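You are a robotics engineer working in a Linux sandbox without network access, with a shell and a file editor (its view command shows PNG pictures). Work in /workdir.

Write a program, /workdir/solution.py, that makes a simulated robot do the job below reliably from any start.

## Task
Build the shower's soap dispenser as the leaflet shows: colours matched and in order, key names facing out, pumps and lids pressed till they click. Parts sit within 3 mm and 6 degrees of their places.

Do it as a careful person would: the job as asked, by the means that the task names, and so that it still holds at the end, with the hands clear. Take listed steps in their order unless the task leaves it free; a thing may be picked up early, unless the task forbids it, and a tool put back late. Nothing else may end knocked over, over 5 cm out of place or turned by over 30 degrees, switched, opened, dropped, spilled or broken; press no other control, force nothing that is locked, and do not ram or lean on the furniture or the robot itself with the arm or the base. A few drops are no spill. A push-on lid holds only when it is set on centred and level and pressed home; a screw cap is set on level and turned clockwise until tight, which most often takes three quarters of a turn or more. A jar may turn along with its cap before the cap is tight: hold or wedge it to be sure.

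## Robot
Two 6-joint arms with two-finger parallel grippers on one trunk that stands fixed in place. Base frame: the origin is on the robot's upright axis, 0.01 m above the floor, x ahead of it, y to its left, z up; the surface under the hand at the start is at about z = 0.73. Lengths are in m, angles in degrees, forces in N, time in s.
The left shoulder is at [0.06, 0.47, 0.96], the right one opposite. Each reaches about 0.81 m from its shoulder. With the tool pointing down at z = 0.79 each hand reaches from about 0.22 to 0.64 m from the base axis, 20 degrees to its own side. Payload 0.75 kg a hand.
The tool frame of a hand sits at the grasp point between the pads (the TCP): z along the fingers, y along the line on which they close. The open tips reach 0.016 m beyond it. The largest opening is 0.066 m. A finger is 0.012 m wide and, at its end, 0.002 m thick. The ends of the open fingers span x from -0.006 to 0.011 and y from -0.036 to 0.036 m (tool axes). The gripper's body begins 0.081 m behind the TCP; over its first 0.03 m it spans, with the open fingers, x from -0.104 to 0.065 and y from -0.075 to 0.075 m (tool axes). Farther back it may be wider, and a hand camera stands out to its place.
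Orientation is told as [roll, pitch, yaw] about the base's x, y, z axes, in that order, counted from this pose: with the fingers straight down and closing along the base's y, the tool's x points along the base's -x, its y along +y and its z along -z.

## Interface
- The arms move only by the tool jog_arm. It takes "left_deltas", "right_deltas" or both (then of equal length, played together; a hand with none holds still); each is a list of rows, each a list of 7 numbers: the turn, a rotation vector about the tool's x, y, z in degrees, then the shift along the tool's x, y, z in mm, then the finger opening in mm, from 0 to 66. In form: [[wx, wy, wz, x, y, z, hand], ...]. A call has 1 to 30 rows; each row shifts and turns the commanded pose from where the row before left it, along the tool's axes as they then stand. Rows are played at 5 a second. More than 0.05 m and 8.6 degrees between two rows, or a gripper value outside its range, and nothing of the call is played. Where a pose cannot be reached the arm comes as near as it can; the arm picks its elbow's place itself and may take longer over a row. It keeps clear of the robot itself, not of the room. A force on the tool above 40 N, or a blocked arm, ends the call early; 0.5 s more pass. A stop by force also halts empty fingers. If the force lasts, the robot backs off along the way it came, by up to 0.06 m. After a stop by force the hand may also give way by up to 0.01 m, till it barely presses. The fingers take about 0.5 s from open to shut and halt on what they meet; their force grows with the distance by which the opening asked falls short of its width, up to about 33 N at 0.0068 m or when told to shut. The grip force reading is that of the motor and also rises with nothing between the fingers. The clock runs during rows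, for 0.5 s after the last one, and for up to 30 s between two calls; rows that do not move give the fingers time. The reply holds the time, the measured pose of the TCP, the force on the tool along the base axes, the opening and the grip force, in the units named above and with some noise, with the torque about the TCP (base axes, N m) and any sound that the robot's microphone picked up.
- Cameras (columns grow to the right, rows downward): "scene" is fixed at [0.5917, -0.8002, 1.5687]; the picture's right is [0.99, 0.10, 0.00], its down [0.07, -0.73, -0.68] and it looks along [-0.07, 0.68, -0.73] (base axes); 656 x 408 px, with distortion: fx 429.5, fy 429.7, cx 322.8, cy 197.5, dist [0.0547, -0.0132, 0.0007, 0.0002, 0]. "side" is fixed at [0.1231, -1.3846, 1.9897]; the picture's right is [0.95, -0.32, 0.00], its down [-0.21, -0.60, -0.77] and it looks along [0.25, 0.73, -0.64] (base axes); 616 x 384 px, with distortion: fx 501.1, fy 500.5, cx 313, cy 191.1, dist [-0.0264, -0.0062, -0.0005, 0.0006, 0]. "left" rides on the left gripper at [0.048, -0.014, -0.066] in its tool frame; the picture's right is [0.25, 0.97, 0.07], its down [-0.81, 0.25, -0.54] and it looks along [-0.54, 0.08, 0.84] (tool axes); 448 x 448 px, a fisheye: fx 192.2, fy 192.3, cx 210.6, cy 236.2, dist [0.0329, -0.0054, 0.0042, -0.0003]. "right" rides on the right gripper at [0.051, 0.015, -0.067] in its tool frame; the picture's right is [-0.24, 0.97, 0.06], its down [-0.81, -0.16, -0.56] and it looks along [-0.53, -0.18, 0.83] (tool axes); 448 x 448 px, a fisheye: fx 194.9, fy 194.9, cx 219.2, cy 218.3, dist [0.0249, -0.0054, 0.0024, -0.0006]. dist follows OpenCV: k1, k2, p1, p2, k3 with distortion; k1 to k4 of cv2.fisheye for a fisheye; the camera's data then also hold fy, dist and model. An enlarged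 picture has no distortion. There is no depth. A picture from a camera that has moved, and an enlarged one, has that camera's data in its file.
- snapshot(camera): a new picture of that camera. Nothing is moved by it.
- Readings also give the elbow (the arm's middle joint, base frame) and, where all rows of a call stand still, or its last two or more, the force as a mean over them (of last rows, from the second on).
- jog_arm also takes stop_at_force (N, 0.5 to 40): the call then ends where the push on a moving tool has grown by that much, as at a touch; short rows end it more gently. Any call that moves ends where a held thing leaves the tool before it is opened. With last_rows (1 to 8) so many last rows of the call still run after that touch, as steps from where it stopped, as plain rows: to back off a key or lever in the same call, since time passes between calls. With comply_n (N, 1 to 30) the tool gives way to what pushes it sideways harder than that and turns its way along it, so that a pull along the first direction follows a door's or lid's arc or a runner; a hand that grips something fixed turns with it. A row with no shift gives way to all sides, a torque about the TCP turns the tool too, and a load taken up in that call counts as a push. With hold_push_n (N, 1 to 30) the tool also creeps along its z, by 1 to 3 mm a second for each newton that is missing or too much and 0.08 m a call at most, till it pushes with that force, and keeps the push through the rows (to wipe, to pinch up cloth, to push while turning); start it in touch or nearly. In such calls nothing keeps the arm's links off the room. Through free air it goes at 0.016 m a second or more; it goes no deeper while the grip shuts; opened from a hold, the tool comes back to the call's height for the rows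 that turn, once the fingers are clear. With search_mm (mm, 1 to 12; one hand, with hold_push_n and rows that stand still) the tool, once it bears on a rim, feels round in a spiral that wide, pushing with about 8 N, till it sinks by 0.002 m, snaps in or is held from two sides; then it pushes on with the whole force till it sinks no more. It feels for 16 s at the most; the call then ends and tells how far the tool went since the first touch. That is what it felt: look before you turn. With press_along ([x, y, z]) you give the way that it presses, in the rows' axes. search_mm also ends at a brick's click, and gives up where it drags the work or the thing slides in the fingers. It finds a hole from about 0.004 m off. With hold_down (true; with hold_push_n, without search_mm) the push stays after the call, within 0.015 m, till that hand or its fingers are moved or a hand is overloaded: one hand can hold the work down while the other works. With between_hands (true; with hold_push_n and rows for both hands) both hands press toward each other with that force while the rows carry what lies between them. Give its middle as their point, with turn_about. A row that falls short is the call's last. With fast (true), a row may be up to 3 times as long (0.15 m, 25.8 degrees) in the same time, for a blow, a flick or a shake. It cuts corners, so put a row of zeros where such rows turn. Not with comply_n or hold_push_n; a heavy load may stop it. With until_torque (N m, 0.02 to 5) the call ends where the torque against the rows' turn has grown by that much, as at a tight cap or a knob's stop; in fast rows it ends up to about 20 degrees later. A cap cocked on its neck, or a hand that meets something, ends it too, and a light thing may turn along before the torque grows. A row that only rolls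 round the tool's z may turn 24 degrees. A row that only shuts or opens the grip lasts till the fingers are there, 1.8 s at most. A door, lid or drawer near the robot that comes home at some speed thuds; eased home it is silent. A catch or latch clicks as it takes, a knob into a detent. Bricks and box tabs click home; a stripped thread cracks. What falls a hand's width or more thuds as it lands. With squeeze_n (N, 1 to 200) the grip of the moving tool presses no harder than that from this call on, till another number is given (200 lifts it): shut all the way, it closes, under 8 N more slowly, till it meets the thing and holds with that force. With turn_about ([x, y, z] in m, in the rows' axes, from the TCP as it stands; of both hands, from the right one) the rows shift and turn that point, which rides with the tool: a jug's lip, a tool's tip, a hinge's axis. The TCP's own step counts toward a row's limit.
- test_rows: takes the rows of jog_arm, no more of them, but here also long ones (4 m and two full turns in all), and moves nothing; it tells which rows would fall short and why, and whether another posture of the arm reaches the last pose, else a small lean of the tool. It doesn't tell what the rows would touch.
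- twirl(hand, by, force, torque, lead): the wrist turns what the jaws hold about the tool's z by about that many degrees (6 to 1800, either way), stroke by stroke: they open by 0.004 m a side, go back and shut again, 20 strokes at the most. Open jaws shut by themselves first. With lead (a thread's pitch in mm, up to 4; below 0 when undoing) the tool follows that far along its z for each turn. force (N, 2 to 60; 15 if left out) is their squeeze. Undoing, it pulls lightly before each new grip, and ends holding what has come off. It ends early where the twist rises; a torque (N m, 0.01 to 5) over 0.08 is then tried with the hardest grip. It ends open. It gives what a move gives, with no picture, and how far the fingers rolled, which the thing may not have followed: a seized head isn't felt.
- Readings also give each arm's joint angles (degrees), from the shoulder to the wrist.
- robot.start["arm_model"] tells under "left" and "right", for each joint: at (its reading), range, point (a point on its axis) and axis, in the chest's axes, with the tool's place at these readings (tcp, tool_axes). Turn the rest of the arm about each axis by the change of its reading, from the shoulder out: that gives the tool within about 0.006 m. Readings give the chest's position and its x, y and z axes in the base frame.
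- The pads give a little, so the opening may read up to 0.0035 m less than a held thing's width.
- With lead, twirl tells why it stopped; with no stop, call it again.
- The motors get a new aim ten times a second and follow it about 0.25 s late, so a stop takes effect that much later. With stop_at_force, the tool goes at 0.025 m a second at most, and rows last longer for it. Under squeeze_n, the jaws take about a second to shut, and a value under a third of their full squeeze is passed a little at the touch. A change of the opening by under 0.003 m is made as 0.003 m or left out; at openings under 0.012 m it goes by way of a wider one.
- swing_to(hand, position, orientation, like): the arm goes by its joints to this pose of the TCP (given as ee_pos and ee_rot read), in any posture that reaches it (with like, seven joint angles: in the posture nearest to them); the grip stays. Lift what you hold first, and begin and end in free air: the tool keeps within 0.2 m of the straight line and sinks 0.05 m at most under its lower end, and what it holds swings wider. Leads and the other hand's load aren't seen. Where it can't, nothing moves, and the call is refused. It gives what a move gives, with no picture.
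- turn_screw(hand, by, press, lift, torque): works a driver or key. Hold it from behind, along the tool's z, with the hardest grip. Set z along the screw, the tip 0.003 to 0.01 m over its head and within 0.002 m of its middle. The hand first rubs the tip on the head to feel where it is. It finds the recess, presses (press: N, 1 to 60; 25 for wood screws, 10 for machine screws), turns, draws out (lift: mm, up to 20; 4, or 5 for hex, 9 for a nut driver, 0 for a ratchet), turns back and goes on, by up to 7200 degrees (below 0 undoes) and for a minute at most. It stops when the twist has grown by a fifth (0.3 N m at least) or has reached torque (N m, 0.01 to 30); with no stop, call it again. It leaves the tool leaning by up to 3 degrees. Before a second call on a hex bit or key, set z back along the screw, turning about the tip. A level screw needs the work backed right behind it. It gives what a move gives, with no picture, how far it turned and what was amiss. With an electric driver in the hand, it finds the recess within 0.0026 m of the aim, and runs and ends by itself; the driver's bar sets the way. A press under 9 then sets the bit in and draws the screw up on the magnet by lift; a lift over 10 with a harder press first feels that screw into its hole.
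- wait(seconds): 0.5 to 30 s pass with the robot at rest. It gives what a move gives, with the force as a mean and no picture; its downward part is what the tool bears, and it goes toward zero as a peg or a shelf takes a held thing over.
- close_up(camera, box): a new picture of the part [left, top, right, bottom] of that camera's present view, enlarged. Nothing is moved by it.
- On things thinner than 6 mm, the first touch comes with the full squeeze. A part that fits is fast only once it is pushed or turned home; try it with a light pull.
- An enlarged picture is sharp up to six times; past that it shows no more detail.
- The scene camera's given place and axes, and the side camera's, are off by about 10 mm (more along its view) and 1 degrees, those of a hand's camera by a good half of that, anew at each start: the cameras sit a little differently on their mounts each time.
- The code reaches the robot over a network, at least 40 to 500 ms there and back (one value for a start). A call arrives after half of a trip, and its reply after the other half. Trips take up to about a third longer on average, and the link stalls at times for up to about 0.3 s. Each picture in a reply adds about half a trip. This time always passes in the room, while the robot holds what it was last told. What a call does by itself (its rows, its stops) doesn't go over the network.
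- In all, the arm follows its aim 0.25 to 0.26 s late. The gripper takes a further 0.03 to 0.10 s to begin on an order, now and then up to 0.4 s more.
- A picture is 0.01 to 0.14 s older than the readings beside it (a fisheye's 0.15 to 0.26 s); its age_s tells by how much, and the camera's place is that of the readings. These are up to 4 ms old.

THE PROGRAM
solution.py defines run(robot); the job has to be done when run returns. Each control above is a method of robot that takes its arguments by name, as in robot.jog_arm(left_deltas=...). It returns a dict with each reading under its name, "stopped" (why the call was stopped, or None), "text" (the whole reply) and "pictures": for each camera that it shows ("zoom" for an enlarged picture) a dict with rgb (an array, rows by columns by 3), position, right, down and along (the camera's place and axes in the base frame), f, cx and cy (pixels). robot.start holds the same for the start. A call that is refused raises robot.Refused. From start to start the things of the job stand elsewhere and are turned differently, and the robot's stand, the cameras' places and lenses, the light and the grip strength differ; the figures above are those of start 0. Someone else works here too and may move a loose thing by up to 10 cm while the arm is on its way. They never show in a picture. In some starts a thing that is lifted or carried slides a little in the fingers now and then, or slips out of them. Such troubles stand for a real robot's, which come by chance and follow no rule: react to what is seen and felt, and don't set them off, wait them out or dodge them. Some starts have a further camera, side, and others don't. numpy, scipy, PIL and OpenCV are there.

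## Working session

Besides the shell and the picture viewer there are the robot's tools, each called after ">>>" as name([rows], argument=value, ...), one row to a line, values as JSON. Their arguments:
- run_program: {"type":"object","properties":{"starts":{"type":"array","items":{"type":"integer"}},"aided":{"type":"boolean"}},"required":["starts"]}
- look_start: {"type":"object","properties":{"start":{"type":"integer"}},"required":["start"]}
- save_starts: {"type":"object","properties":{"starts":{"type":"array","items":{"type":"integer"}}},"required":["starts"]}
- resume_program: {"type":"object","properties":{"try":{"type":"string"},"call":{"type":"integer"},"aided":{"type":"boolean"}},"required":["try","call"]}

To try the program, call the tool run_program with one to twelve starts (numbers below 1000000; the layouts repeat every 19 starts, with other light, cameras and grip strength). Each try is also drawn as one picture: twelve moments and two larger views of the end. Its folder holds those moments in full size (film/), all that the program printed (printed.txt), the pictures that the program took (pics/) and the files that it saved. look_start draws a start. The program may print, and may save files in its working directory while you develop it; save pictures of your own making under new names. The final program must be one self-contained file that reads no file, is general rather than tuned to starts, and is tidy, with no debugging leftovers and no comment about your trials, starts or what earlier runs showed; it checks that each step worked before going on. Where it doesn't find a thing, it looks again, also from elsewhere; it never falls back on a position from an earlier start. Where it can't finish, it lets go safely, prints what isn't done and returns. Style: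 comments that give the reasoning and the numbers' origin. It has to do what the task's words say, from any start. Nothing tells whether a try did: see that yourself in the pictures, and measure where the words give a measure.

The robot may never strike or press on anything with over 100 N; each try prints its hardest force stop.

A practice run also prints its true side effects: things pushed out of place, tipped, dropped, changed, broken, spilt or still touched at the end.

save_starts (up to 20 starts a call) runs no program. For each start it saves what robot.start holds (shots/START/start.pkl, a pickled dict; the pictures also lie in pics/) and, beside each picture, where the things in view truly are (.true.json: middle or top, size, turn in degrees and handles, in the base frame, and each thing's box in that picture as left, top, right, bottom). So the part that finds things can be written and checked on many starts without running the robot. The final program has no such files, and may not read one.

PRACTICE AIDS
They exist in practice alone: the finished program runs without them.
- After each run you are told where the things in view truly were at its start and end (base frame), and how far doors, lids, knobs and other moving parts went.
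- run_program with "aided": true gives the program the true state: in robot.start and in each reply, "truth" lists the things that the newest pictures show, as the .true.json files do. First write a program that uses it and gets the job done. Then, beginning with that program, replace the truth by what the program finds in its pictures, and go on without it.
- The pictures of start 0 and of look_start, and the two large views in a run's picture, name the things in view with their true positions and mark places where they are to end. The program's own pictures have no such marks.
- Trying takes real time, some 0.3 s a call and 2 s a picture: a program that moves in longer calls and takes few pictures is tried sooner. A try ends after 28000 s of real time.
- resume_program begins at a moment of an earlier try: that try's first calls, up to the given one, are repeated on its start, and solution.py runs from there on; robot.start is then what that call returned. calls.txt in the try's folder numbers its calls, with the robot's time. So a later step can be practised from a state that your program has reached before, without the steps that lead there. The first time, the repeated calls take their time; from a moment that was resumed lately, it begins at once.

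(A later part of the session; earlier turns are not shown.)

```bash
cd /workdir && cat src/g_room.py src/e_kin.py src/h_calib.py
```

```text
# ---------------------------------------------------------------- what is where

TALLEST = 0.11      # a tank standing on the table, with 2 cm to spare


class Room:
    """The robot's knowledge of its surroundings, with the means to look at them and to move among them."""

    def __init__(self, robot):
        self.robot, self.random = robot, np.random.default_rng(0)
        self.arms = {side: Arm(robot, side) for side in ("left", "right")}
        self.fixed = {name: Unknown(View(picture).pose, 1, 12)
                      for name, picture in robot.start["pictures"].items() if name not in self.arms}
        self.base, self.leaflet, self.order, self.parts, self.lost = None, None, None, [], []
        self.table, self.scale, self.shapes, self.casts = 0.74, 1.0, {}, {}
        self.platform = Thing(Shape().box((-300, -650, 790), (185, 650, 836)), np.eye(4))
        # Till the table is surveyed, the arms keep above the dispenser's posts and short of the leaflet.
        self.fence = Thing(Shape().box((200, -900, 700), (900, 900, 960)).box((740, -900, 700), (900, 900, 1050)),
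                           np.eye(4))

    @property
    def things(self):
        return [thing for thing in (self.base, self.leaflet, self.platform, *self.parts) if thing]

    @property
    def loose(self):
        return [part for part in self.parts if not part.seated]

    def but(self, thing):
        return [other for other in self.things if other is not thing]

    def lacking(self, colour):
        """The kinds of this colour that have not been found, once for each piece."""
        kinds = [kind for kind in KINDS if colour in kind.colours]
        kinds = [kind for kind in kinds for _ in range(1 if kind.name == "bar" else 3 // len(kind.colours))]
        for part in self.parts:
            if part.colour == colour:
                kinds.remove(part.kind)
        return kinds

    def other(self, arm):
        return next(other for other in self.arms.values() if other is not arm)

    # -------- looking

    def lens(self, camera, picture=None):
        """The camera's view as it stands now; without a new picture it only serves to tell what would show."""
        balls = np.vstack([arm.balls(arm.joints, arm.width, camera=side != camera) for side, arm in self.arms.items()])
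        if camera in self.arms:
            chain = self.arms[camera].chain + [self.arms[camera].mount]
        else:
            chain = [self.fixed[camera], Unknown(np.eye(4), 0.03, 0.1)]
        return View(picture or self.robot.start["pictures"][camera], camera, chain, balls + [0, 0, 0, 1.5 * MM])

    def take(self, camera, points=None):
        """A new picture, enlarged round those of the points that lie in it."""
        box = points is not None and self.lens(camera).box_round(points)
        if box:
            return self.lens(camera, self.robot.close_up(camera=camera, box=box)["pictures"]["zoom"])
        return self.lens(camera, self.robot.snapshot(camera=camera)["pictures"][camera])

    def take_all(self):
        return [self.take(camera) for camera in [*self.arms, *self.fixed]]

    def sightings(self, views, things):
        sightings = [Sighting(view, thing, self.things) for view in views for thing in things]
        return [sighting for sighting in sightings if len(sighting.points) > 5]

    # -------- moving

    def clearance(self, balls, ignore=(), most=0.04, table=True):
        """The gap between each set of balls and the table or the nearest thing, up to `most`."""
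        centres, radii = balls[..., :3].reshape(-1, 3), balls[..., 3].ravel()
        gaps = np.minimum(centres[:, 2] - table * self.table - radii, most)
        for thing in self.things + [self.fence]:
            if not thing.holder and thing not in ignore:
                corners = thing.corners(most)
                near = np.flatnonzero(centres[:, 2] - radii < corners[:, 2].max())
                for axis in (1, 0):
                    outside = abs(centres[near, axis] - corners[:, axis].mean()) - np.ptp(corners[:, axis]) / 2
                    near = near[outside < radii[near]]
                distances = thing.shape.distance(carry(inverse(thing.pose), centres[near]))
                gaps[near] = np.minimum(gaps[near], distances - radii[near])
        return gaps.reshape(balls.shape[:-1]).min(-1, initial=most)

    def gaps(self, arm, joints):
        """The clearance of an arm as it is now, with what it holds, in each of these postures."""
        balls = arm.balls(joints, max(arm.width, arm.opening), arm.load)
        other = self.other(arm)
        mine, theirs = balls[:, ::3], other.balls(other.joints, WIDEST)[::3]
        apart = KDTree(theirs[:, :3]).query(mine[..., :3], distance_upper_bound=0.15)[0].min(1)
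        from_own_stand = norm((arm.tool_at(joints) - arm.shoulder)[:, :2, 3])
        return np.min([self.clearance(balls), apart - 0.1, from_own_stand - 0.15], axis=0)

    def leg(self, arm, start, end, needed):
        """Rows from one posture straight to another, shorter where the room is tight; None if it is blocked."""
        sweeps = norm(np.diff(arm.balls(np.linspace(start, end, 5), arm.width, arm.load)[..., :3], axis=0))
        length = sweeps.max(1).sum()
        for spacing in (40 * MM, 8 * MM):
            postures = np.linspace(start, end, int(length / spacing) + 3)
            gaps = self.gaps(arm, postures)
            if (gaps < needed(postures)).any():
                return None
        # The joints lag unequally, which bends the way by up to half a row's length.
        change = abs(end - start)
        rows = np.maximum(length / gaps.clip(6 * MM, 35 * MM), change.sum() / (7 * DEG)) / (len(postures) - 1)
        rows = np.r_[0, np.cumsum(np.maximum(rows[1:], rows[:-1]))]
        shares = np.interp(np.linspace(0, rows[-1], int(rows[-1]) + 2)[1:], rows, np.linspace(0, 1, len(rows)))
        return start + shares[:, None] * (end - start)

    def route(self, arm, ends, room):
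        """Rows between two postures that keep `room` from all things, but for the way out of and into tight ends."""
        end_gaps, end_places = self.gaps(arm, ends), arm.tool_at(ends)[:, :3, 3]
        # The hand does not dip on its way, and a load stays over the table, where it can be found if it slips out.
        least = np.minimum(end_places.min(0) - 0.02, [0.3 if arm.held else -1, -1, self.table + TALLEST])

        def needed(postures):
            places = arm.tool_at(postures)[:, :3, 3]
            gaps = np.minimum(room, (end_gaps - 1.5 * MM + cdist(places, end_places) * room / 0.15).min(1))
            return np.where((places > least).all(1), gaps, np.inf)

        rows = self.leg(arm, *ends, needed)
        if rows is not None:
            return list(rows)
        # Stopovers: postures between the ends, drawn up and back and jumbled, and straight above the ends.
        between = ends[0] + self.random.uniform(-0.3, 1.3, (160, 1)).clip(0, 1) * (ends[1] - ends[0])
        jumble = self.random.normal([0, -22, 5, 0, 0, 0], [12, 15, 20, 20, 20, 20], (160, 6)) * DEG
        above = arm.solve(rise([[0.02], [0.04], [0.08], [0.12], [0.18]]) @ arm.tool_at(ends)).reshape(-1, 6)
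        stops = np.vstack([above, between + jumble * self.random.uniform(0.1, 1.5, (160, 1))])
        stops = np.vstack([ends, stops[(arm.margin(stops) > 0) & (self.gaps(arm, stops) > needed(stops))]])
        levers = stops * [0.5, 0.5, 0.4, 0.15, 0.2, 0.1]       # about how far each joint swings the hand
        lengths, legs = cdist(levers, levers) + 0.02, {}
        while len(legs) < 400:
            before = dijkstra(lengths, indices=1, return_predecessors=True)[1]
            if before[0] < 0:
                break
            here, rows = 0, []
            while here != 1:
                pair = here, before[here]
                if pair not in legs:
                    legs[pair] = self.leg(arm, *stops[list(pair)], needed)
                if legs[pair] is None:
                    lengths[pair] = lengths[pair[::-1]] = np.inf
                    break
                here = pair[1]
                rows.extend(legs[pair])
            else:
                return rows
        return None

    def raised(self, arm, joints):
        """The posture straight above this one in which the hand, with its load, passes over any loose part."""
        balls = arm.balls(joints, WIDEST, arm.load)
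        height = max(0.0, self.table + TALLEST - (balls[:, 2] - balls[:, 3]).min())
        postures = np.vstack([arm.solve(rise(np.linspace(height, 0, 7)[:-1]) @ arm.tool_at(joints)), joints])
        margins, gaps = arm.margin(postures), self.gaps(arm, postures)
        return postures[((margins >= min(margins[-1], 0)) & (gaps >= min(gaps[-1], 0.02))).argmax()]

    def travel(self, arm, goal):
        """Go round all known things to a posture: up, across and down, since loose parts may have been moved."""
        stops, rows = np.array([arm.joints, self.raised(arm, arm.joints), self.raised(arm, goal), goal]), []
        for ends in (stops[:2], stops[1:3], stops[2:]):
            way = next(filter(None, (self.route(arm, ends, room * MM) for room in (25, 15, 8))), None)
            if not way:
                raise Trouble(f"there is no free way for the {arm.side} arm")
            rows += way
        arm.forget_drift()
        arm.fix_aim()
        arm.follow(rows)

    def park(self, arm):
        """Draw the arm back out of the other's way, to where it hides least of the table from the fixed cameras."""
        inward = -np.sign(arm.shoulder[1, 3])
        goals = np.array([[25 * inward, -30, 100, 0, 60, 0], [45 * inward, -30, 100, 0, 60, 0],
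                          [25 * inward, -45, 130, 0, 50, 0]]) * DEG
        spots = lattice(0.2, 0.04) * [1, 2, 0] + [0.5, 0.15, 0.8]
        hidden = [sum(behind_balls(camera.prior[:3, 3], spots, balls).mean() for camera in self.fixed.values())
                  for balls in arm.balls(goals, WIDEST)]
        if abs(arm.joints - goals).max(1).min() > 8 * DEG:
            self.travel(arm, goals[np.argmin(np.add(hidden, [0, 0.05, 0.1]))])

    def park_both(self):
        for arm in self.arms.values():
            self.park(arm)

    def viewpoints(self, arm, target, nearest, farthest):
        """Free postures in which the arm's camera sees the target past the fingers."""
        count = 4000
        slant = spin(EZ, self.random.uniform(0, 2 * np.pi, count)) @ spin(EY, self.random.uniform(115, 180, count) * DEG)
        roll = spin(EZ, self.random.uniform(0, 2 * np.pi, count))
        back = rise(-self.random.uniform(nearest, farthest, count))
        # The fingers hide the picture's lower half, so the target goes 25 degrees above its centre.
        postures = arm.solve(shift(target) @ slant @ roll @ back @ spin(EX, -25 * DEG) @ inverse(arm.mount.pose))
        postures = postures[(arm.margin(postures) > 8) & (abs(postures[:, [3, 5]]).max(1) < 110 * DEG)][:300]
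        return postures[self.gaps(arm, postures) > 0.03] if len(postures) else postures

    def look_from_best(self, arm, points, distances, merit, balls=np.zeros((0, 4))):
        """Bring a hand's camera to where it sees most of the points; merit rates the directions to it from them."""
        postures = self.viewpoints(arm, points.mean(0), *distances)
        if len(postures):
            cameras = arm.tool_at(postures) @ arm.mount.pose
            things, picture = [thing for thing in self.things if not thing.holder], self.robot.start["pictures"][arm.side]
            shares = np.array([View(picture, arm.side, [pose], balls).shows(points, things).mean() for pose in cameras])
            rays = cameras[:, :3, 3] - points.mean(0)
            merits = shares * merit(unit(rays)) / np.sqrt(norm(rays)) - 0.1 * norm(postures[:, [3, 5]])
            self.travel(arm, postures[merits.argmax()])


# ---------------------------------------------------------------- the arms' geometry
# Waist, shoulder, elbow, forearm roll, wrist, tool roll: each joint's axis and the link that follows
# it along z, from robot.start["arm_model"]. Shoulder and elbow read CRANK off these straight links.
AXES = (EZ, EY, EY, EZ, EY, EZ)
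LINKS = (0, 0.30586, 0.3, 0, 0, 0.19975)
CRANK = np.array([0, 11.23, -11.23, 0, 0, 0]) * DEG


def link_poses(joints):
    """The pose of each link's far end, seen from the shoulder; the last one is the tool's."""
    poses = [np.eye(4)]
    for axis, length, angles in zip(AXES, LINKS, np.moveaxis(joints, -1, 0)):
        poses.append(poses[-1] @ spin(axis, angles) @ frame(place=EZ * length))
    return poses[1:]


def joints_for(tools):
    """Joint angles for tool poses, with the elbow up; out of reach the elbow comes out straight."""
    _, upper, fore, _, _, hand = LINKS
    x, y, z = np.moveaxis(carry(tools, -hand * EZ), -1, 0)
    elbow = np.arccos(np.clip((x * x + y * y + z * z - upper ** 2 - fore ** 2) / (2 * upper * fore), -1, 1))
    waist = np.arctan2(y, x)
    shoulder = np.arctan2(np.hypot(x, y), z) - np.arctan2(fore * np.sin(elbow), upper + fore * np.cos(elbow))
    rest = spin(EY, -shoulder - elbow) @ spin(EZ, -waist) @ tools
    return np.stack([waist, shoulder, elbow, np.arctan2(rest[..., 1, 2], rest[..., 0, 2]),
                     np.arccos(rest[..., 2, 2].clip(-1, 1)), np.arctan2(rest[..., 2, 1], -rest[..., 2, 0])], axis=-1)


def jacobian(joints, point=np.zeros(3)):
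    """How the tool turns (rows 0 to 2) and a point of it moves (rows 3 to 5) with each joint."""
    poses = link_poses(joints)
    axes = [pose[:3, :3] @ axis for pose, axis in zip(poses, AXES)]
    pivots = [np.zeros(3)] + [pose[:3, 3] for pose in poses[:-1]]
    return np.hstack([axes, np.cross(axes, carry(poses[-1], point) - pivots)]).T


def finger_balls():
    """A finger: a triangle that tapers to its tip; y counts from the gripping face (mm, from outlines)."""
    stations = np.array([(-81, -20, 20, 8, 28), (-50, -25, 26, 8, 27), (-20, -16, 18, 4, 19), (0, -9, 13, 0, 9),
                         (16, -3, 8, 0, 3)])
    balls = []
    for z in (-72, -58, -45, -32, -21, -12, -5, 1, 6, 9.5, 12.5, 14.5):
        left, right, inner, outer = (np.interp(z, stations[:, 0], column) for column in stations.T[1:])
        half = (outer - inner) / 2
        balls.append(fill((left, inner, z - half), (right, outer, z + half)))
    return np.vstack(balls) * MM


FINGER = finger_balls()
# Rail, motor, the block on top of the hand with its bracket, and the wrist, in the tool frame (mm).
HAND = np.vstack([fill((-40, -76, -108), (33, 76, -80)), fill((-40, -26, -150), (28, 26, -104)),
                  fill((-114, -23, -139), (-64, 23, -94), 14), fill((-70, -16, -137), (-36, 16, -108)),
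                  fill((-28, -28, -228), (28, 28, -135))]) * MM
LIMB = fill((-32, -32, -330), (32, 32, 0)) * MM
TIP = np.array([2.5, 0, 16]) * MM       # the middle between the fingertips
WIDEST = 66 * MM
PADS = 1.6 * MM                         # a grip reads this much under the width of what it holds


# ---------------------------------------------------------------- calibration on the dispenser's base

def lock_on(room, view, degrees):
    """Turn a view whose direction is off by up to so many degrees until the base fits it; returns how well."""
    base, step = room.base, 4 * MM
    ray = base.middle - view.eye
    across = unit(np.cross(ray, view.pose[:3, 1]))
    offsets = lattice(norm(ray) * degrees * DEG + 15 * MM, step, across, np.cross(unit(ray), across))
    poses = [shift(base.middle + depth * unit(ray)) @ spin(unit(ray), roll * DEG) @ shift(-base.middle) @ base.pose
             for roll in np.arange(-degrees, degrees + 1, 2) for depth in np.array([-2, 0, 2]) * degrees * MM]
    seen = sweep([view], base.shape, poses, offsets, step)[0][1]
    loose = Unknown(inverse(view.pose) @ base.pose @ inverse(seen) @ view.pose, degrees, 4 * degrees)
    view.chain = view.chain + [loose]
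    sightings = room.sightings([view], [base])
    fit(sightings, [loose], (6, 4, 2.5, 0))
    view.chain[-1] = Unknown(np.eye(4), 0.02, 0.1)
    view.chain[-1].move(np.r_[difference(np.eye(4), loose.pose), 0])
    return quality(sightings)


def find_base(room):
    """Look for the base with each camera in turn. It faces the robot, give or take 40 degrees."""
    shape = base_shape()
    spots = lattice(0.5, 0.1) + [0.5, 0, room.table]
    for camera in [*room.fixed, *room.arms]:
        view = room.take(camera)
        shown = spots[(abs(spots[:, 0] - 0.5) < 0.25) & view.shows(spots + DECK * MM * EZ)]
        poses = (shift(shown)[:, None] @ spin(EZ, np.arange(-130, -49, 5) * DEG)).reshape(-1, 4, 4)
        for _, pose in sweep([view], shape, poses, lattice(0.072, 6 * MM), 6 * MM)[:3]:
            base = Thing(shape, pose)
            close = room.take(camera, base.hull(0.07))
            poses = pose @ spin(EZ, np.arange(-6, 7, 1.5) * DEG)
            base.believe(sweep([close], shape, poses, lattice(0.09, 3 * MM), 3 * MM)[0][1], 4, 20, 0.03)
            sighting = Sighting(close, base)
            fit([sighting], [base.place], (6, 4, 2.5, 0))
            print("base", camera, round(quality([sighting]), 2), round(sighting.share, 2), base.pose[:3, 3].round(3))  #DEV
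            if quality([sighting]) > 0.6 and sighting.share > 0.6:
                upright = shift(base.pose[:3, 3]) @ spin(EZ, np.arctan2(base.pose[1, 0], base.pose[0, 0]))
                base.believe(upright, (0, 0, 5), 30, 0.03, about=upright)
                return base
    raise Trouble("the dispenser's base is nowhere to be seen")


def calibrate(room):
    """Find the errors of both arms and all cameras, and the base's pose and scale, from views of the base."""
    base, sightings, wide = room.base, [], []
    # No loose part stands higher than a tank, and the leaflet stands behind the base.
    unseen = Shape().box((-900, -260, 0), (900, 500, 110)).box((-900, 200, 0), (900, 500, 300))
    room.fence = Thing(unseen.box((-160, -40, 0), (160, 40, 225)), base.pose)

    def add(camera, degrees):
        view = room.take(camera, base.hull(0.006 * degrees))
        match = lock_on(room, view, degrees)
        if match < 0.65: print("lock", camera, round(match, 2), (view.chain[-1].offset[:6] / np.repeat([DEG, MM], 3)).round(1))  #DEV
        if match < 0.55:
            return False
        sightings.extend(room.sightings([view], [base]))
        fit(sightings, unknowns(sightings), (3, 0))
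        return True

    room.fixed = {camera: pose for camera, pose in room.fixed.items() if add(camera, 4)}
    for side, arm in room.arms.items():
        postures, visited, good = room.viewpoints(arm, carry(base.pose, 0.06 * EZ), 0.26, 0.5), [], 0
        while good < 7:
            if len(visited) > 12 or not len(postures):
                raise Trouble(f"the {side} hand's camera does not make out the base")
            # Begin with the most ordinary posture, then go on to the one least like those so far.
            novelty = cdist(postures, visited).min(1) if good else -cdist(postures, postures).mean(1)
            visited.append(postures[novelty.argmax()])
            postures = np.delete(postures, novelty.argmax(), axis=0)
            room.travel(arm, visited[-1])
            good += add(side, 8 if good < 3 else 4)
            wide.append(room.take(side))
        room.park(arm)
    room.scale = 1 + base.place.offset[6]
    base.place.allow(0, 0)
    room.base = Thing(base.shape.scaled(room.scale), base.pose / [room.scale, room.scale, room.scale, 1])
    room.shapes = {name: shape.scaled(room.scale) for name, shape in part_shapes().items()}
    room.table = room.base.pose[2, 3]
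    return sightings, wide


def adjust(room, sightings):
    """Refine the calibration with the parts, which lie level with the base all over the table; then fix it."""
    for part in room.parts:
        part.believe(rise(room.table - part.hull(0.0)[:, 2].min()) @ part.pose, (0, 0, 3 * part.turnable), (5, 5, 0.1))
        sightings, part.views = sightings + room.sightings(part.views, [part]), []
    fit(sightings, unknowns(sightings), (12, 6, 3, 0))
    print("adjust", round(quality(sightings), 2), np.round(sorted(quality([s]) for s in sightings if s.detail.sum() > 30)[:6], 2), [a.stand.offset.round(3) for a in room.arms.values()])  #DEV
    for unknown in unknowns(sightings):
        unknown.allow(0, 0)


def unknowns(sightings):
    """The poses that are still free to move in these sightings."""
    links = [link for sighting in sightings for link in sighting.chain + sighting.view.chain]
    return [link for link in links if isinstance(link, Unknown) and link.spread.any()]
```

```bash
cd /workdir && cat src/i_find.py dev/wrap.py dev/mk.sh dev/go.sh dev/x5.py dev/x6.py
```

```text
# ---------------------------------------------------------------- finding the leaflet and the parts
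# A tint is (log red / green, log blue / green), which hardly changes with brightness or shade.
TINTS = {"green": (-0.3, -0.3), "orange": (0.48, -0.5), "purple": (0.2, 0.38), "blue": (-0.45, 0.5), "grey": (0, 0)}
LEAN = spin(EX, -30.3 * DEG)        # of the leaflet on its flap


def tints(view, points):
    """The picture's tints at these points of the room."""
    columns, rows = np.round(view.pixels(points)).astype(int).clip(0, view.size - 1).T
    levels = np.log(view.rgb[rows, columns] + 6.0)
    return levels[:, [0, 2]] - levels[:, [1]]


def colours(room, view, points):
    """The name of the colour at each point; "table" where there is none of the parts' colours."""
    cast, table = room.casts[view.camera]
    return np.array([*TINTS, "table"])[cdist(tints(view, points), [*(cast + list(TINTS.values())), table]).argmin(1)]


def learn_casts(room, views):
    """Each camera's tint of the white deck and of the table."""
    deck = carry(room.base.pose, np.array(list(itertools.product(range(-105, 106, 10), (-22, 20), [DECK + 4]))) * MM)
    table = carry(room.base.pose, lattice(0.18, 0.02) * [2.5, 1, 0])
    for camera in {view.camera for view in views}:
        seen = [np.vstack([tints(view, points[view.shows(points, room.things)]) for view in views
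                           if view.camera == camera]) for points in (deck, table)]
        room.casts[camera] = [np.median(values, axis=0) if len(values) else np.zeros(2) for values in seen]


def close_ups(room, thing, margin, count=2, without=None):
    """Enlarged pictures of a thing from the cameras that see it best."""
    points, merits = thing.hull(0.0)[::18], {}
    for camera in [*room.arms, *room.fixed]:
        lens = room.lens(camera)
        share = lens.shows(points, room.but(thing)).mean()
        if share > 0.25 and camera != without:
            merits[camera] = share ** 2 * np.sqrt(lens.focal[0] / norm(lens.eye - thing.middle))
    return [room.take(camera, thing.hull(margin)) for camera in sorted(merits, key=merits.get, reverse=True)[:count]]


def best_views(room, views, point, count):
    """The views that show a point of the table largest."""
    views = [view for view in views if view.shows(point[None], room.things)[0]]
    return sorted(views, key=lambda view: norm(view.eye - point) / view.focal[0])[:count]


def find_leaflet(room, views):
    """The leaflet, which leans somewhere behind the base, and its size."""
    near = best_views(room, views, carry(room.base.pose, np.array([0.1, 0.3, 0.1])), 10)

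    def likeliest(feet, size, step):
        poses = (feet[:, None] @ spin(EZ, np.arange(-2, 3) * step / 0.15) @ LEAN).reshape(-1, 4, 4)
        found = [(score, size, pose) for size in size + np.arange(-2, 3) * step / 0.3 for score, pose in
                 sweep(near, leaflet_shape().scaled(size), poses, lattice(7 * step, step), step, room.things)[:2]]
        return sorted(found, key=lambda entry: -entry[0])

    feet = room.base.pose @ shift([(x, 0.27, 0) for x in np.arange(-0.4, 0.41, 0.1)])
    for _, size, pose in likeliest(feet, 1.02 * room.scale, 16 * MM):
        _, size, pose = likeliest(pose[None] @ inverse(LEAN), size, 6 * MM)[0]
        leaflet = Thing(leaflet_shape().scaled(size), pose)
        leaflet.place.allow(2, 8, 0.03)
        sightings = room.sightings(views, [leaflet])
        fit(sightings, [leaflet.place], (6, 4, 2.5, 0))
        print("leaflet", round(quality(sightings), 2), round(size / room.scale, 3), (inverse(room.base.pose) @ leaflet.pose)[:3, 3].round(3))  #DEV
        if quality(sightings) > 0.77:
            return leaflet, size
    raise Trouble("the leaflet is nowhere to be seen")


def read_leaflet(room, views):
    """The colours in the leaflet's view from above, from left to right."""
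    leaflet, size = find_leaflet(room, views)
    hues = np.zeros((3, 2))
    for view in views + close_ups(room, leaflet, 0.02):
        for hue, x in zip(hues, (49, 99, 149)):     # the three keys in that panel, mm from the card's middle and foot
            points = carry(leaflet.pose, lattice(4 * MM, 2 * MM, EX, EZ) + np.array([x, 0, 26]) * size * MM)
            hue += (tints(view, points[view.shows(points, room.things)]) - room.casts[view.camera][0]).sum(0)
    order = [max(SOAPS, key=lambda soap: hue @ unit(np.array(TINTS[soap]))) for hue in hues]
    if len(set(order)) < 3:
        raise Trouble("the leaflet's colours cannot be told apart")
    room.leaflet, room.order = leaflet, order


def agreement(room, part, views):
    """How well these views show a part where it is thought to be; each view may be a millimetre or two off."""
    copies = [Thing(part.shape, part.pose, 0, 1) for _ in views]
    sightings = [Sighting(view, copy, room.but(part)) for view, copy in zip(views, copies)]
    fit(sightings, [copy.place for copy in copies], (2, 0))
    return quality(sightings)


def refine(room, part, views):
    """Fit a part that lies on the table to these views; returns how well it fits."""
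    part.believe(part.pose, (0.5, 0.5, 8 * part.turnable), (4, 4, 1))
    fit(room.sightings(views, [part]), [part.place])
    gap = room.clearance(np.pad(part.hull(0.0), ((0, 0), (0, 1))), (part, room.fence), table=False)
    return agreement(room, part, views) if gap > -5 * MM else 0.0


def name_side(room, key, views):
    """Above zero if the key's name and white stripes are on its -y face, below zero if on the other."""
    verdict = 0.0
    for view, side in itertools.product(views, (-1, 1)):
        face = np.array(list(itertools.product(range(-12, 13, 3), [side * 10], np.arange(14, 32, 0.5))))
        points = carry(key.pose, face * MM * room.scale)
        shown = view.shows(points, room.but(key))
        facing = side * key.pose[:3, 1] @ unit(view.eye - key.middle)
        if facing > 0.2 and shown.mean() > 0.7:
            strength = norm(tints(view, points[shown]) - room.casts[view.camera][0])
            pale = (strength < 0.5 * np.percentile(strength, 80)).mean()
            print("   pale", key, view.camera, side, round(facing, 2), round(pale, 2))  #DEV
            verdict += -side * facing * np.clip(pale / 0.2 - 1, -1, 1)
    return verdict


def overlook(room, target, merit=lambda rays: rays[:, 2]):
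    """A picture of a spot of the table by the nearer hand; from steeply above, unless other directions are asked for."""
    arm = min(room.arms.values(), key=lambda arm: norm(arm.shoulder[:3, 3] - target))
    room.park(room.other(arm))
    room.look_from_best(arm, target + lattice(0.02, 0.01) + 5 * MM * EZ, (0.3, 0.42), merit)
    return room.take(arm.side)


def tour(room):
    """Pictures of the whole table from close above, from its left end round the base to its right end."""
    spots = ((-0.4, -0.1), (-0.45, 0.15), (-0.2, 0.1), (0, 0.13), (0.2, 0.1), (0.45, 0.15), (0.4, -0.1))
    views = [overlook(room, carry(room.base.pose, np.array([x, y, 0]))) for x, y in spots]
    room.park_both()
    return views


class TableMap:
    """The colours that views show on a grid over the table and the deck, at the height of the flattest part."""
    STEP, HEIGHT = 4 * MM, 13 * MM

    def __init__(self, room, views):
        self.room, self.views, self.names, self.weights = room, [], [], []
        # The base is bolted to the middle of a table that is 1.3 m wide, 0.21 m from its front edge.
        x, y = np.meshgrid(np.arange(-0.63, 0.63, self.STEP), np.arange(-0.2, 0.42, self.STEP))
        z = np.where((abs(x) < 0.129) & (abs(y + 0.012) < 0.04), DECK * room.scale * MM, 0)
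        self.size, self.floor = x.shape, carry(room.base.pose, np.c_[x.ravel(), y.ravel(), z.ravel()])
        self.cells, self.tree = self.floor + self.HEIGHT * EZ, KDTree(self.floor[:, :2])
        for view in views:
            self.add(view)

    def add(self, view):
        rays = view.eye - self.cells
        self.views.append(view)
        self.names.append(colours(self.room, view, self.cells))
        # Near and steep views smear a tall thing least.
        shown = view.shows(self.cells - rays * self.HEIGHT / rays[:, 2:], self.room.things)
        self.weights.append(shown * view.focal[0] * rays[:, 2] ** 2 / norm(rays) ** 3)

    def explain(self, thing):
        """Discount what a known thing covers."""
        local = inverse(thing.pose)
        near = np.array(self.tree.query_ball_point(thing.middle[:2], thing.radius + 0.2))
        for view, weights in zip(self.views, self.weights):
            weights[near] *= ~thing.shape.hides(carry(local, view.eye), carry(local, self.cells[near]), 4 * MM)

    def votes(self, colour):
        """For each cell, the share of the views that show this colour there."""
        return sum(w * (names == colour) for w, names in zip(self.weights, self.names)) / (sum(self.weights) + 30)

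    def guesses(self, kind, tumbles, votes, cell, views):
        """The best few poses of a kind of part that would cover this cell and lie on voted cells all along."""
        shape = self.room.shapes[kind.name]
        radius = Thing(shape, np.eye(4)).radius
        near = np.array(self.tree.query_ball_point(self.floor[cell, :2], radius + 0.01))
        poses = resting_poses(kind, shape, tumbles, min(15, 6 * MM / radius / DEG))
        cores = carry(poses, fill(*shape.bounds)[:, :3])[:, None, :, :2]
        support = np.array([votes[self.tree.query(core + self.floor[near, None, :2])[1]].mean(-1) for core in cores])
        found = []
        for pose, backed in zip(poses, support > max(0.15, np.sort(support, axis=None)[-1500:][0])):
            if backed.any():
                places = self.floor[near[backed]]
                middle = places.mean(0)
                found += sweep(views, shape, [shift(middle) @ pose], places - middle, self.STEP, self.room.things)
        return [(score, kind, pose) for score, pose in found]

    def identify(self, colour, votes, cell, thorough):
        """The part of this colour that lies at a cell, or None. A thorough look goes near and tries every face."""
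        room, kinds = self.room, dict.fromkeys(self.room.lacking(colour))
        if thorough:
            self.add(overlook(room, self.cells[cell]))
        spot = Thing(Shape().cone((45, 0), (45, 60)).rings((45, 5), (45, 60)), shift(self.floor[cell]))
        close = close_ups(room, spot, 0.02)
        views = close + best_views(room, self.views, self.cells[cell], 3)
        best, best_match = None, 0.55
        report = []  #DEV
        for kind in kinds:
            guesses = self.guesses(kind, kind.tumbles if thorough else kind.tumbles[:1], votes, cell, views)
            for _, _, pose in sorted(guesses, key=lambda guess: -guess[0])[:5]:
                part = Part(kind, colour, room.shapes[kind.name], pose)
                match = refine(room, part, views)
                report.append((round(float(match), 2), kind.name, int(np.arctan2(part.pose[1, 0], part.pose[0, 0]) / DEG)))  #DEV
                if match > best_match:
                    best, best_match = part, match
        print("identify", colour, round(votes[cell], 2), self.floor[cell].round(3), [v.camera for v in close], sorted(set(report))[::-1][:6])  #DEV
        if best:
            best.views = views
            if best.kind.name == "key":
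                if abs(name_side(room, best, close)) < 0.25:
                    overlook(room, best.middle, lambda rays: abs(rays @ best.pose[:3, 1]))
                    close = close_ups(room, best, 0.01)
                if name_side(room, best, close) < 0:
                    best.believe(best.pose @ spin(EZ, np.pi))
        return best

    def find_parts(self, thorough):
        """Add to the room the parts that it lacks and that show in the views."""
        for colour in TINTS:
            tried = np.zeros(len(self.cells), bool)
            for _ in range(len(self.room.lacking(colour)) + 6):
                votes = self.votes(colour)
                blobs = cv2.GaussianBlur(votes.reshape(self.size), (0, 0), 2).ravel() * ~tried
                if blobs.max() < 0.2 or not self.room.lacking(colour):
                    break
                part = self.identify(colour, votes, blobs.argmax(), thorough)
                if part:
                    self.room.parts.append(part)
                    self.explain(part)
                else:
                    tried |= norm(self.cells - self.cells[blobs.argmax()]) < 0.03


def search(room, views):
    """Find the parts that the room lacks: by these views, and then by ever new ones."""
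    for again in (False, True, True):
        if any(map(room.lacking, TINTS)):
            TableMap(room, (tour(room) if again else views) + room.take_all()).find_parts(thorough=True)


# ---- dev wrapper
import pickle as _pk, time as _tm, traceback as _tb, io as _io, zlib as _zl
np.set_printoptions(suppress=True, linewidth=200, legacy='1.25')
class _Rec:
    def __init__(s, robot):
        s._r = robot; s.start = robot.start; s.Refused = robot.Refused; s._f = open('log.pkl', 'wb'); s._put('start', {}, robot.start); s.n = 0; s.wall = 0; s.truth = robot.start.get('truth'); s.clock = 0
    def _put(s, name, kw, r):
        if isinstance(r, dict):
            r = dict(r); r['pictures'] = {c: dict(p, rgb=cv2.imencode('.png', np.ascontiguousarray(p['rgb']), [cv2.IMWRITE_PNG_COMPRESSION, 1])[1]) for c, p in r.get('pictures', {}).items()}
        _pk.dump((name, kw, r), s._f); s._f.flush()
    def __getattr__(s, name):
        def call(**kw):
            t = _tm.time(); s.n += 1
            try: r = getattr(s._r, name)(**kw)
            except s.Refused as e:
                s._put(name, kw, str(e)); print('REFUSED', name, e); raise
            s.wall += _tm.time() - t; s._put(name, kw, r); s.truth = r.get('truth') or s.truth; s.clock = r.get('clock', s.clock)
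            return r
        return call
def keep(obj, robot, tag=''):
    class P(_pk.Pickler):
        def persistent_id(s, o):
            if o is robot: return 'robot'
            if isinstance(o, Kind): return 'kind ' + o.name
            if isinstance(o, type) and globals().get(o.__name__) is o and o.__module__ == Kind.__module__: return 'class ' + o.__name__
    f = _io.BytesIO(); P(f).dump((obj, robot.start, robot.n)); open('state_%d%s.z' % (robot.n, tag), 'wb').write(_zl.compress(f.getvalue(), 1))
def restore(path, robot):
    class U(_pk.Unpickler):
        def persistent_load(s, k):
            if k == 'robot': return robot
            a, b = k.split()
            return next(x for x in KINDS if x.name == b) if a == 'kind' else globals()[b]
    obj, robot.start, robot.n = U(_io.BytesIO(_zl.decompress(open(path, 'rb').read()))).load()
    return obj
def show(name,views,ss):
    ims=[]
    for v in views:
        im=v.rgb.copy()
        for s in ss:
            if s.view is v:
                s.search(4); e,w=s.misfit(0)
                for p,k in zip(s.pixels,w): cv2.circle(im,tuple(int(x) for x in np.round(p*16)),16,(0,255,0) if k>.2 else (255,0,0),-1,cv2.LINE_AA,4)
        ims.append(cv2.resize(im,(int(im.shape[1]*448/im.shape[0]),448)))
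    cv2.imwrite('d%04d_%s.jpg'%(_rec.n,name),np.hstack(ims)[...,::-1])
def fmt(d): return (d[:6]/np.repeat([DEG,MM],3)).round(1)
_run = run
def run(robot):
    global _rec
    _rec = r = _Rec(robot); t = _tm.time()
    try: _run(r)
    finally:
        import resource
        print('calls', r.n, 'wall %.0f in calls %.0f cpu %.0f clock %.0f MB %d' % (_tm.time() - t, r.wall, _tm.process_time(), r.clock, resource.getrusage(0).ru_maxrss / 1000))
import builtins as _b
_out = open('out.txt', 'w')
def print(*a, **k):
    _b.print(_rec.n, *a, **k, file=_out, flush=True)
    if a and str(a[0]).startswith(('calls', 'Not done', 'Done', '!')): _b.print(*a, **k)
#!/bin/bash
# mk.sh [extra run file]: dev build
cd /workdir; cat src/*.py $1 dev/wrap.py > solution.py; python3 -m pyflakes solution.py 2>/dev/null | grep -v redefinition; python3 -c "import ast;ast.parse(open('solution.py').read())"
#!/bin/bash
echo /workdir/runs/$1/state_$2.z > /workdir/dev/state.txt; ls /workdir/runs/$1/state_$2.z; /workdir/dev/mk.sh ${3:-dev/x5.py}
def _init(room,robot):
    r=restore(open('/workdir/dev/state.txt').read().strip(),robot)
    for arm in r.arms.values(): arm.heard=""
    room.lost=[]; room.__dict__.update(r.__dict__)
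Room.__init__=_init
def survey(room): pass
def _init(room,robot):
    r=restore(open('/workdir/dev/state.txt').read().strip(),robot)
    for arm in r.arms.values(): arm.heard=""
    room.lost=[]; room.__dict__.update(r.__dict__)
Room.__init__=_init
def survey(room): pass
_fit_next=fit_next
def fit_next(room,kind):
    _fit_next(room,kind); keep(room,room.robot); raise room.robot.Refused("test over")
```

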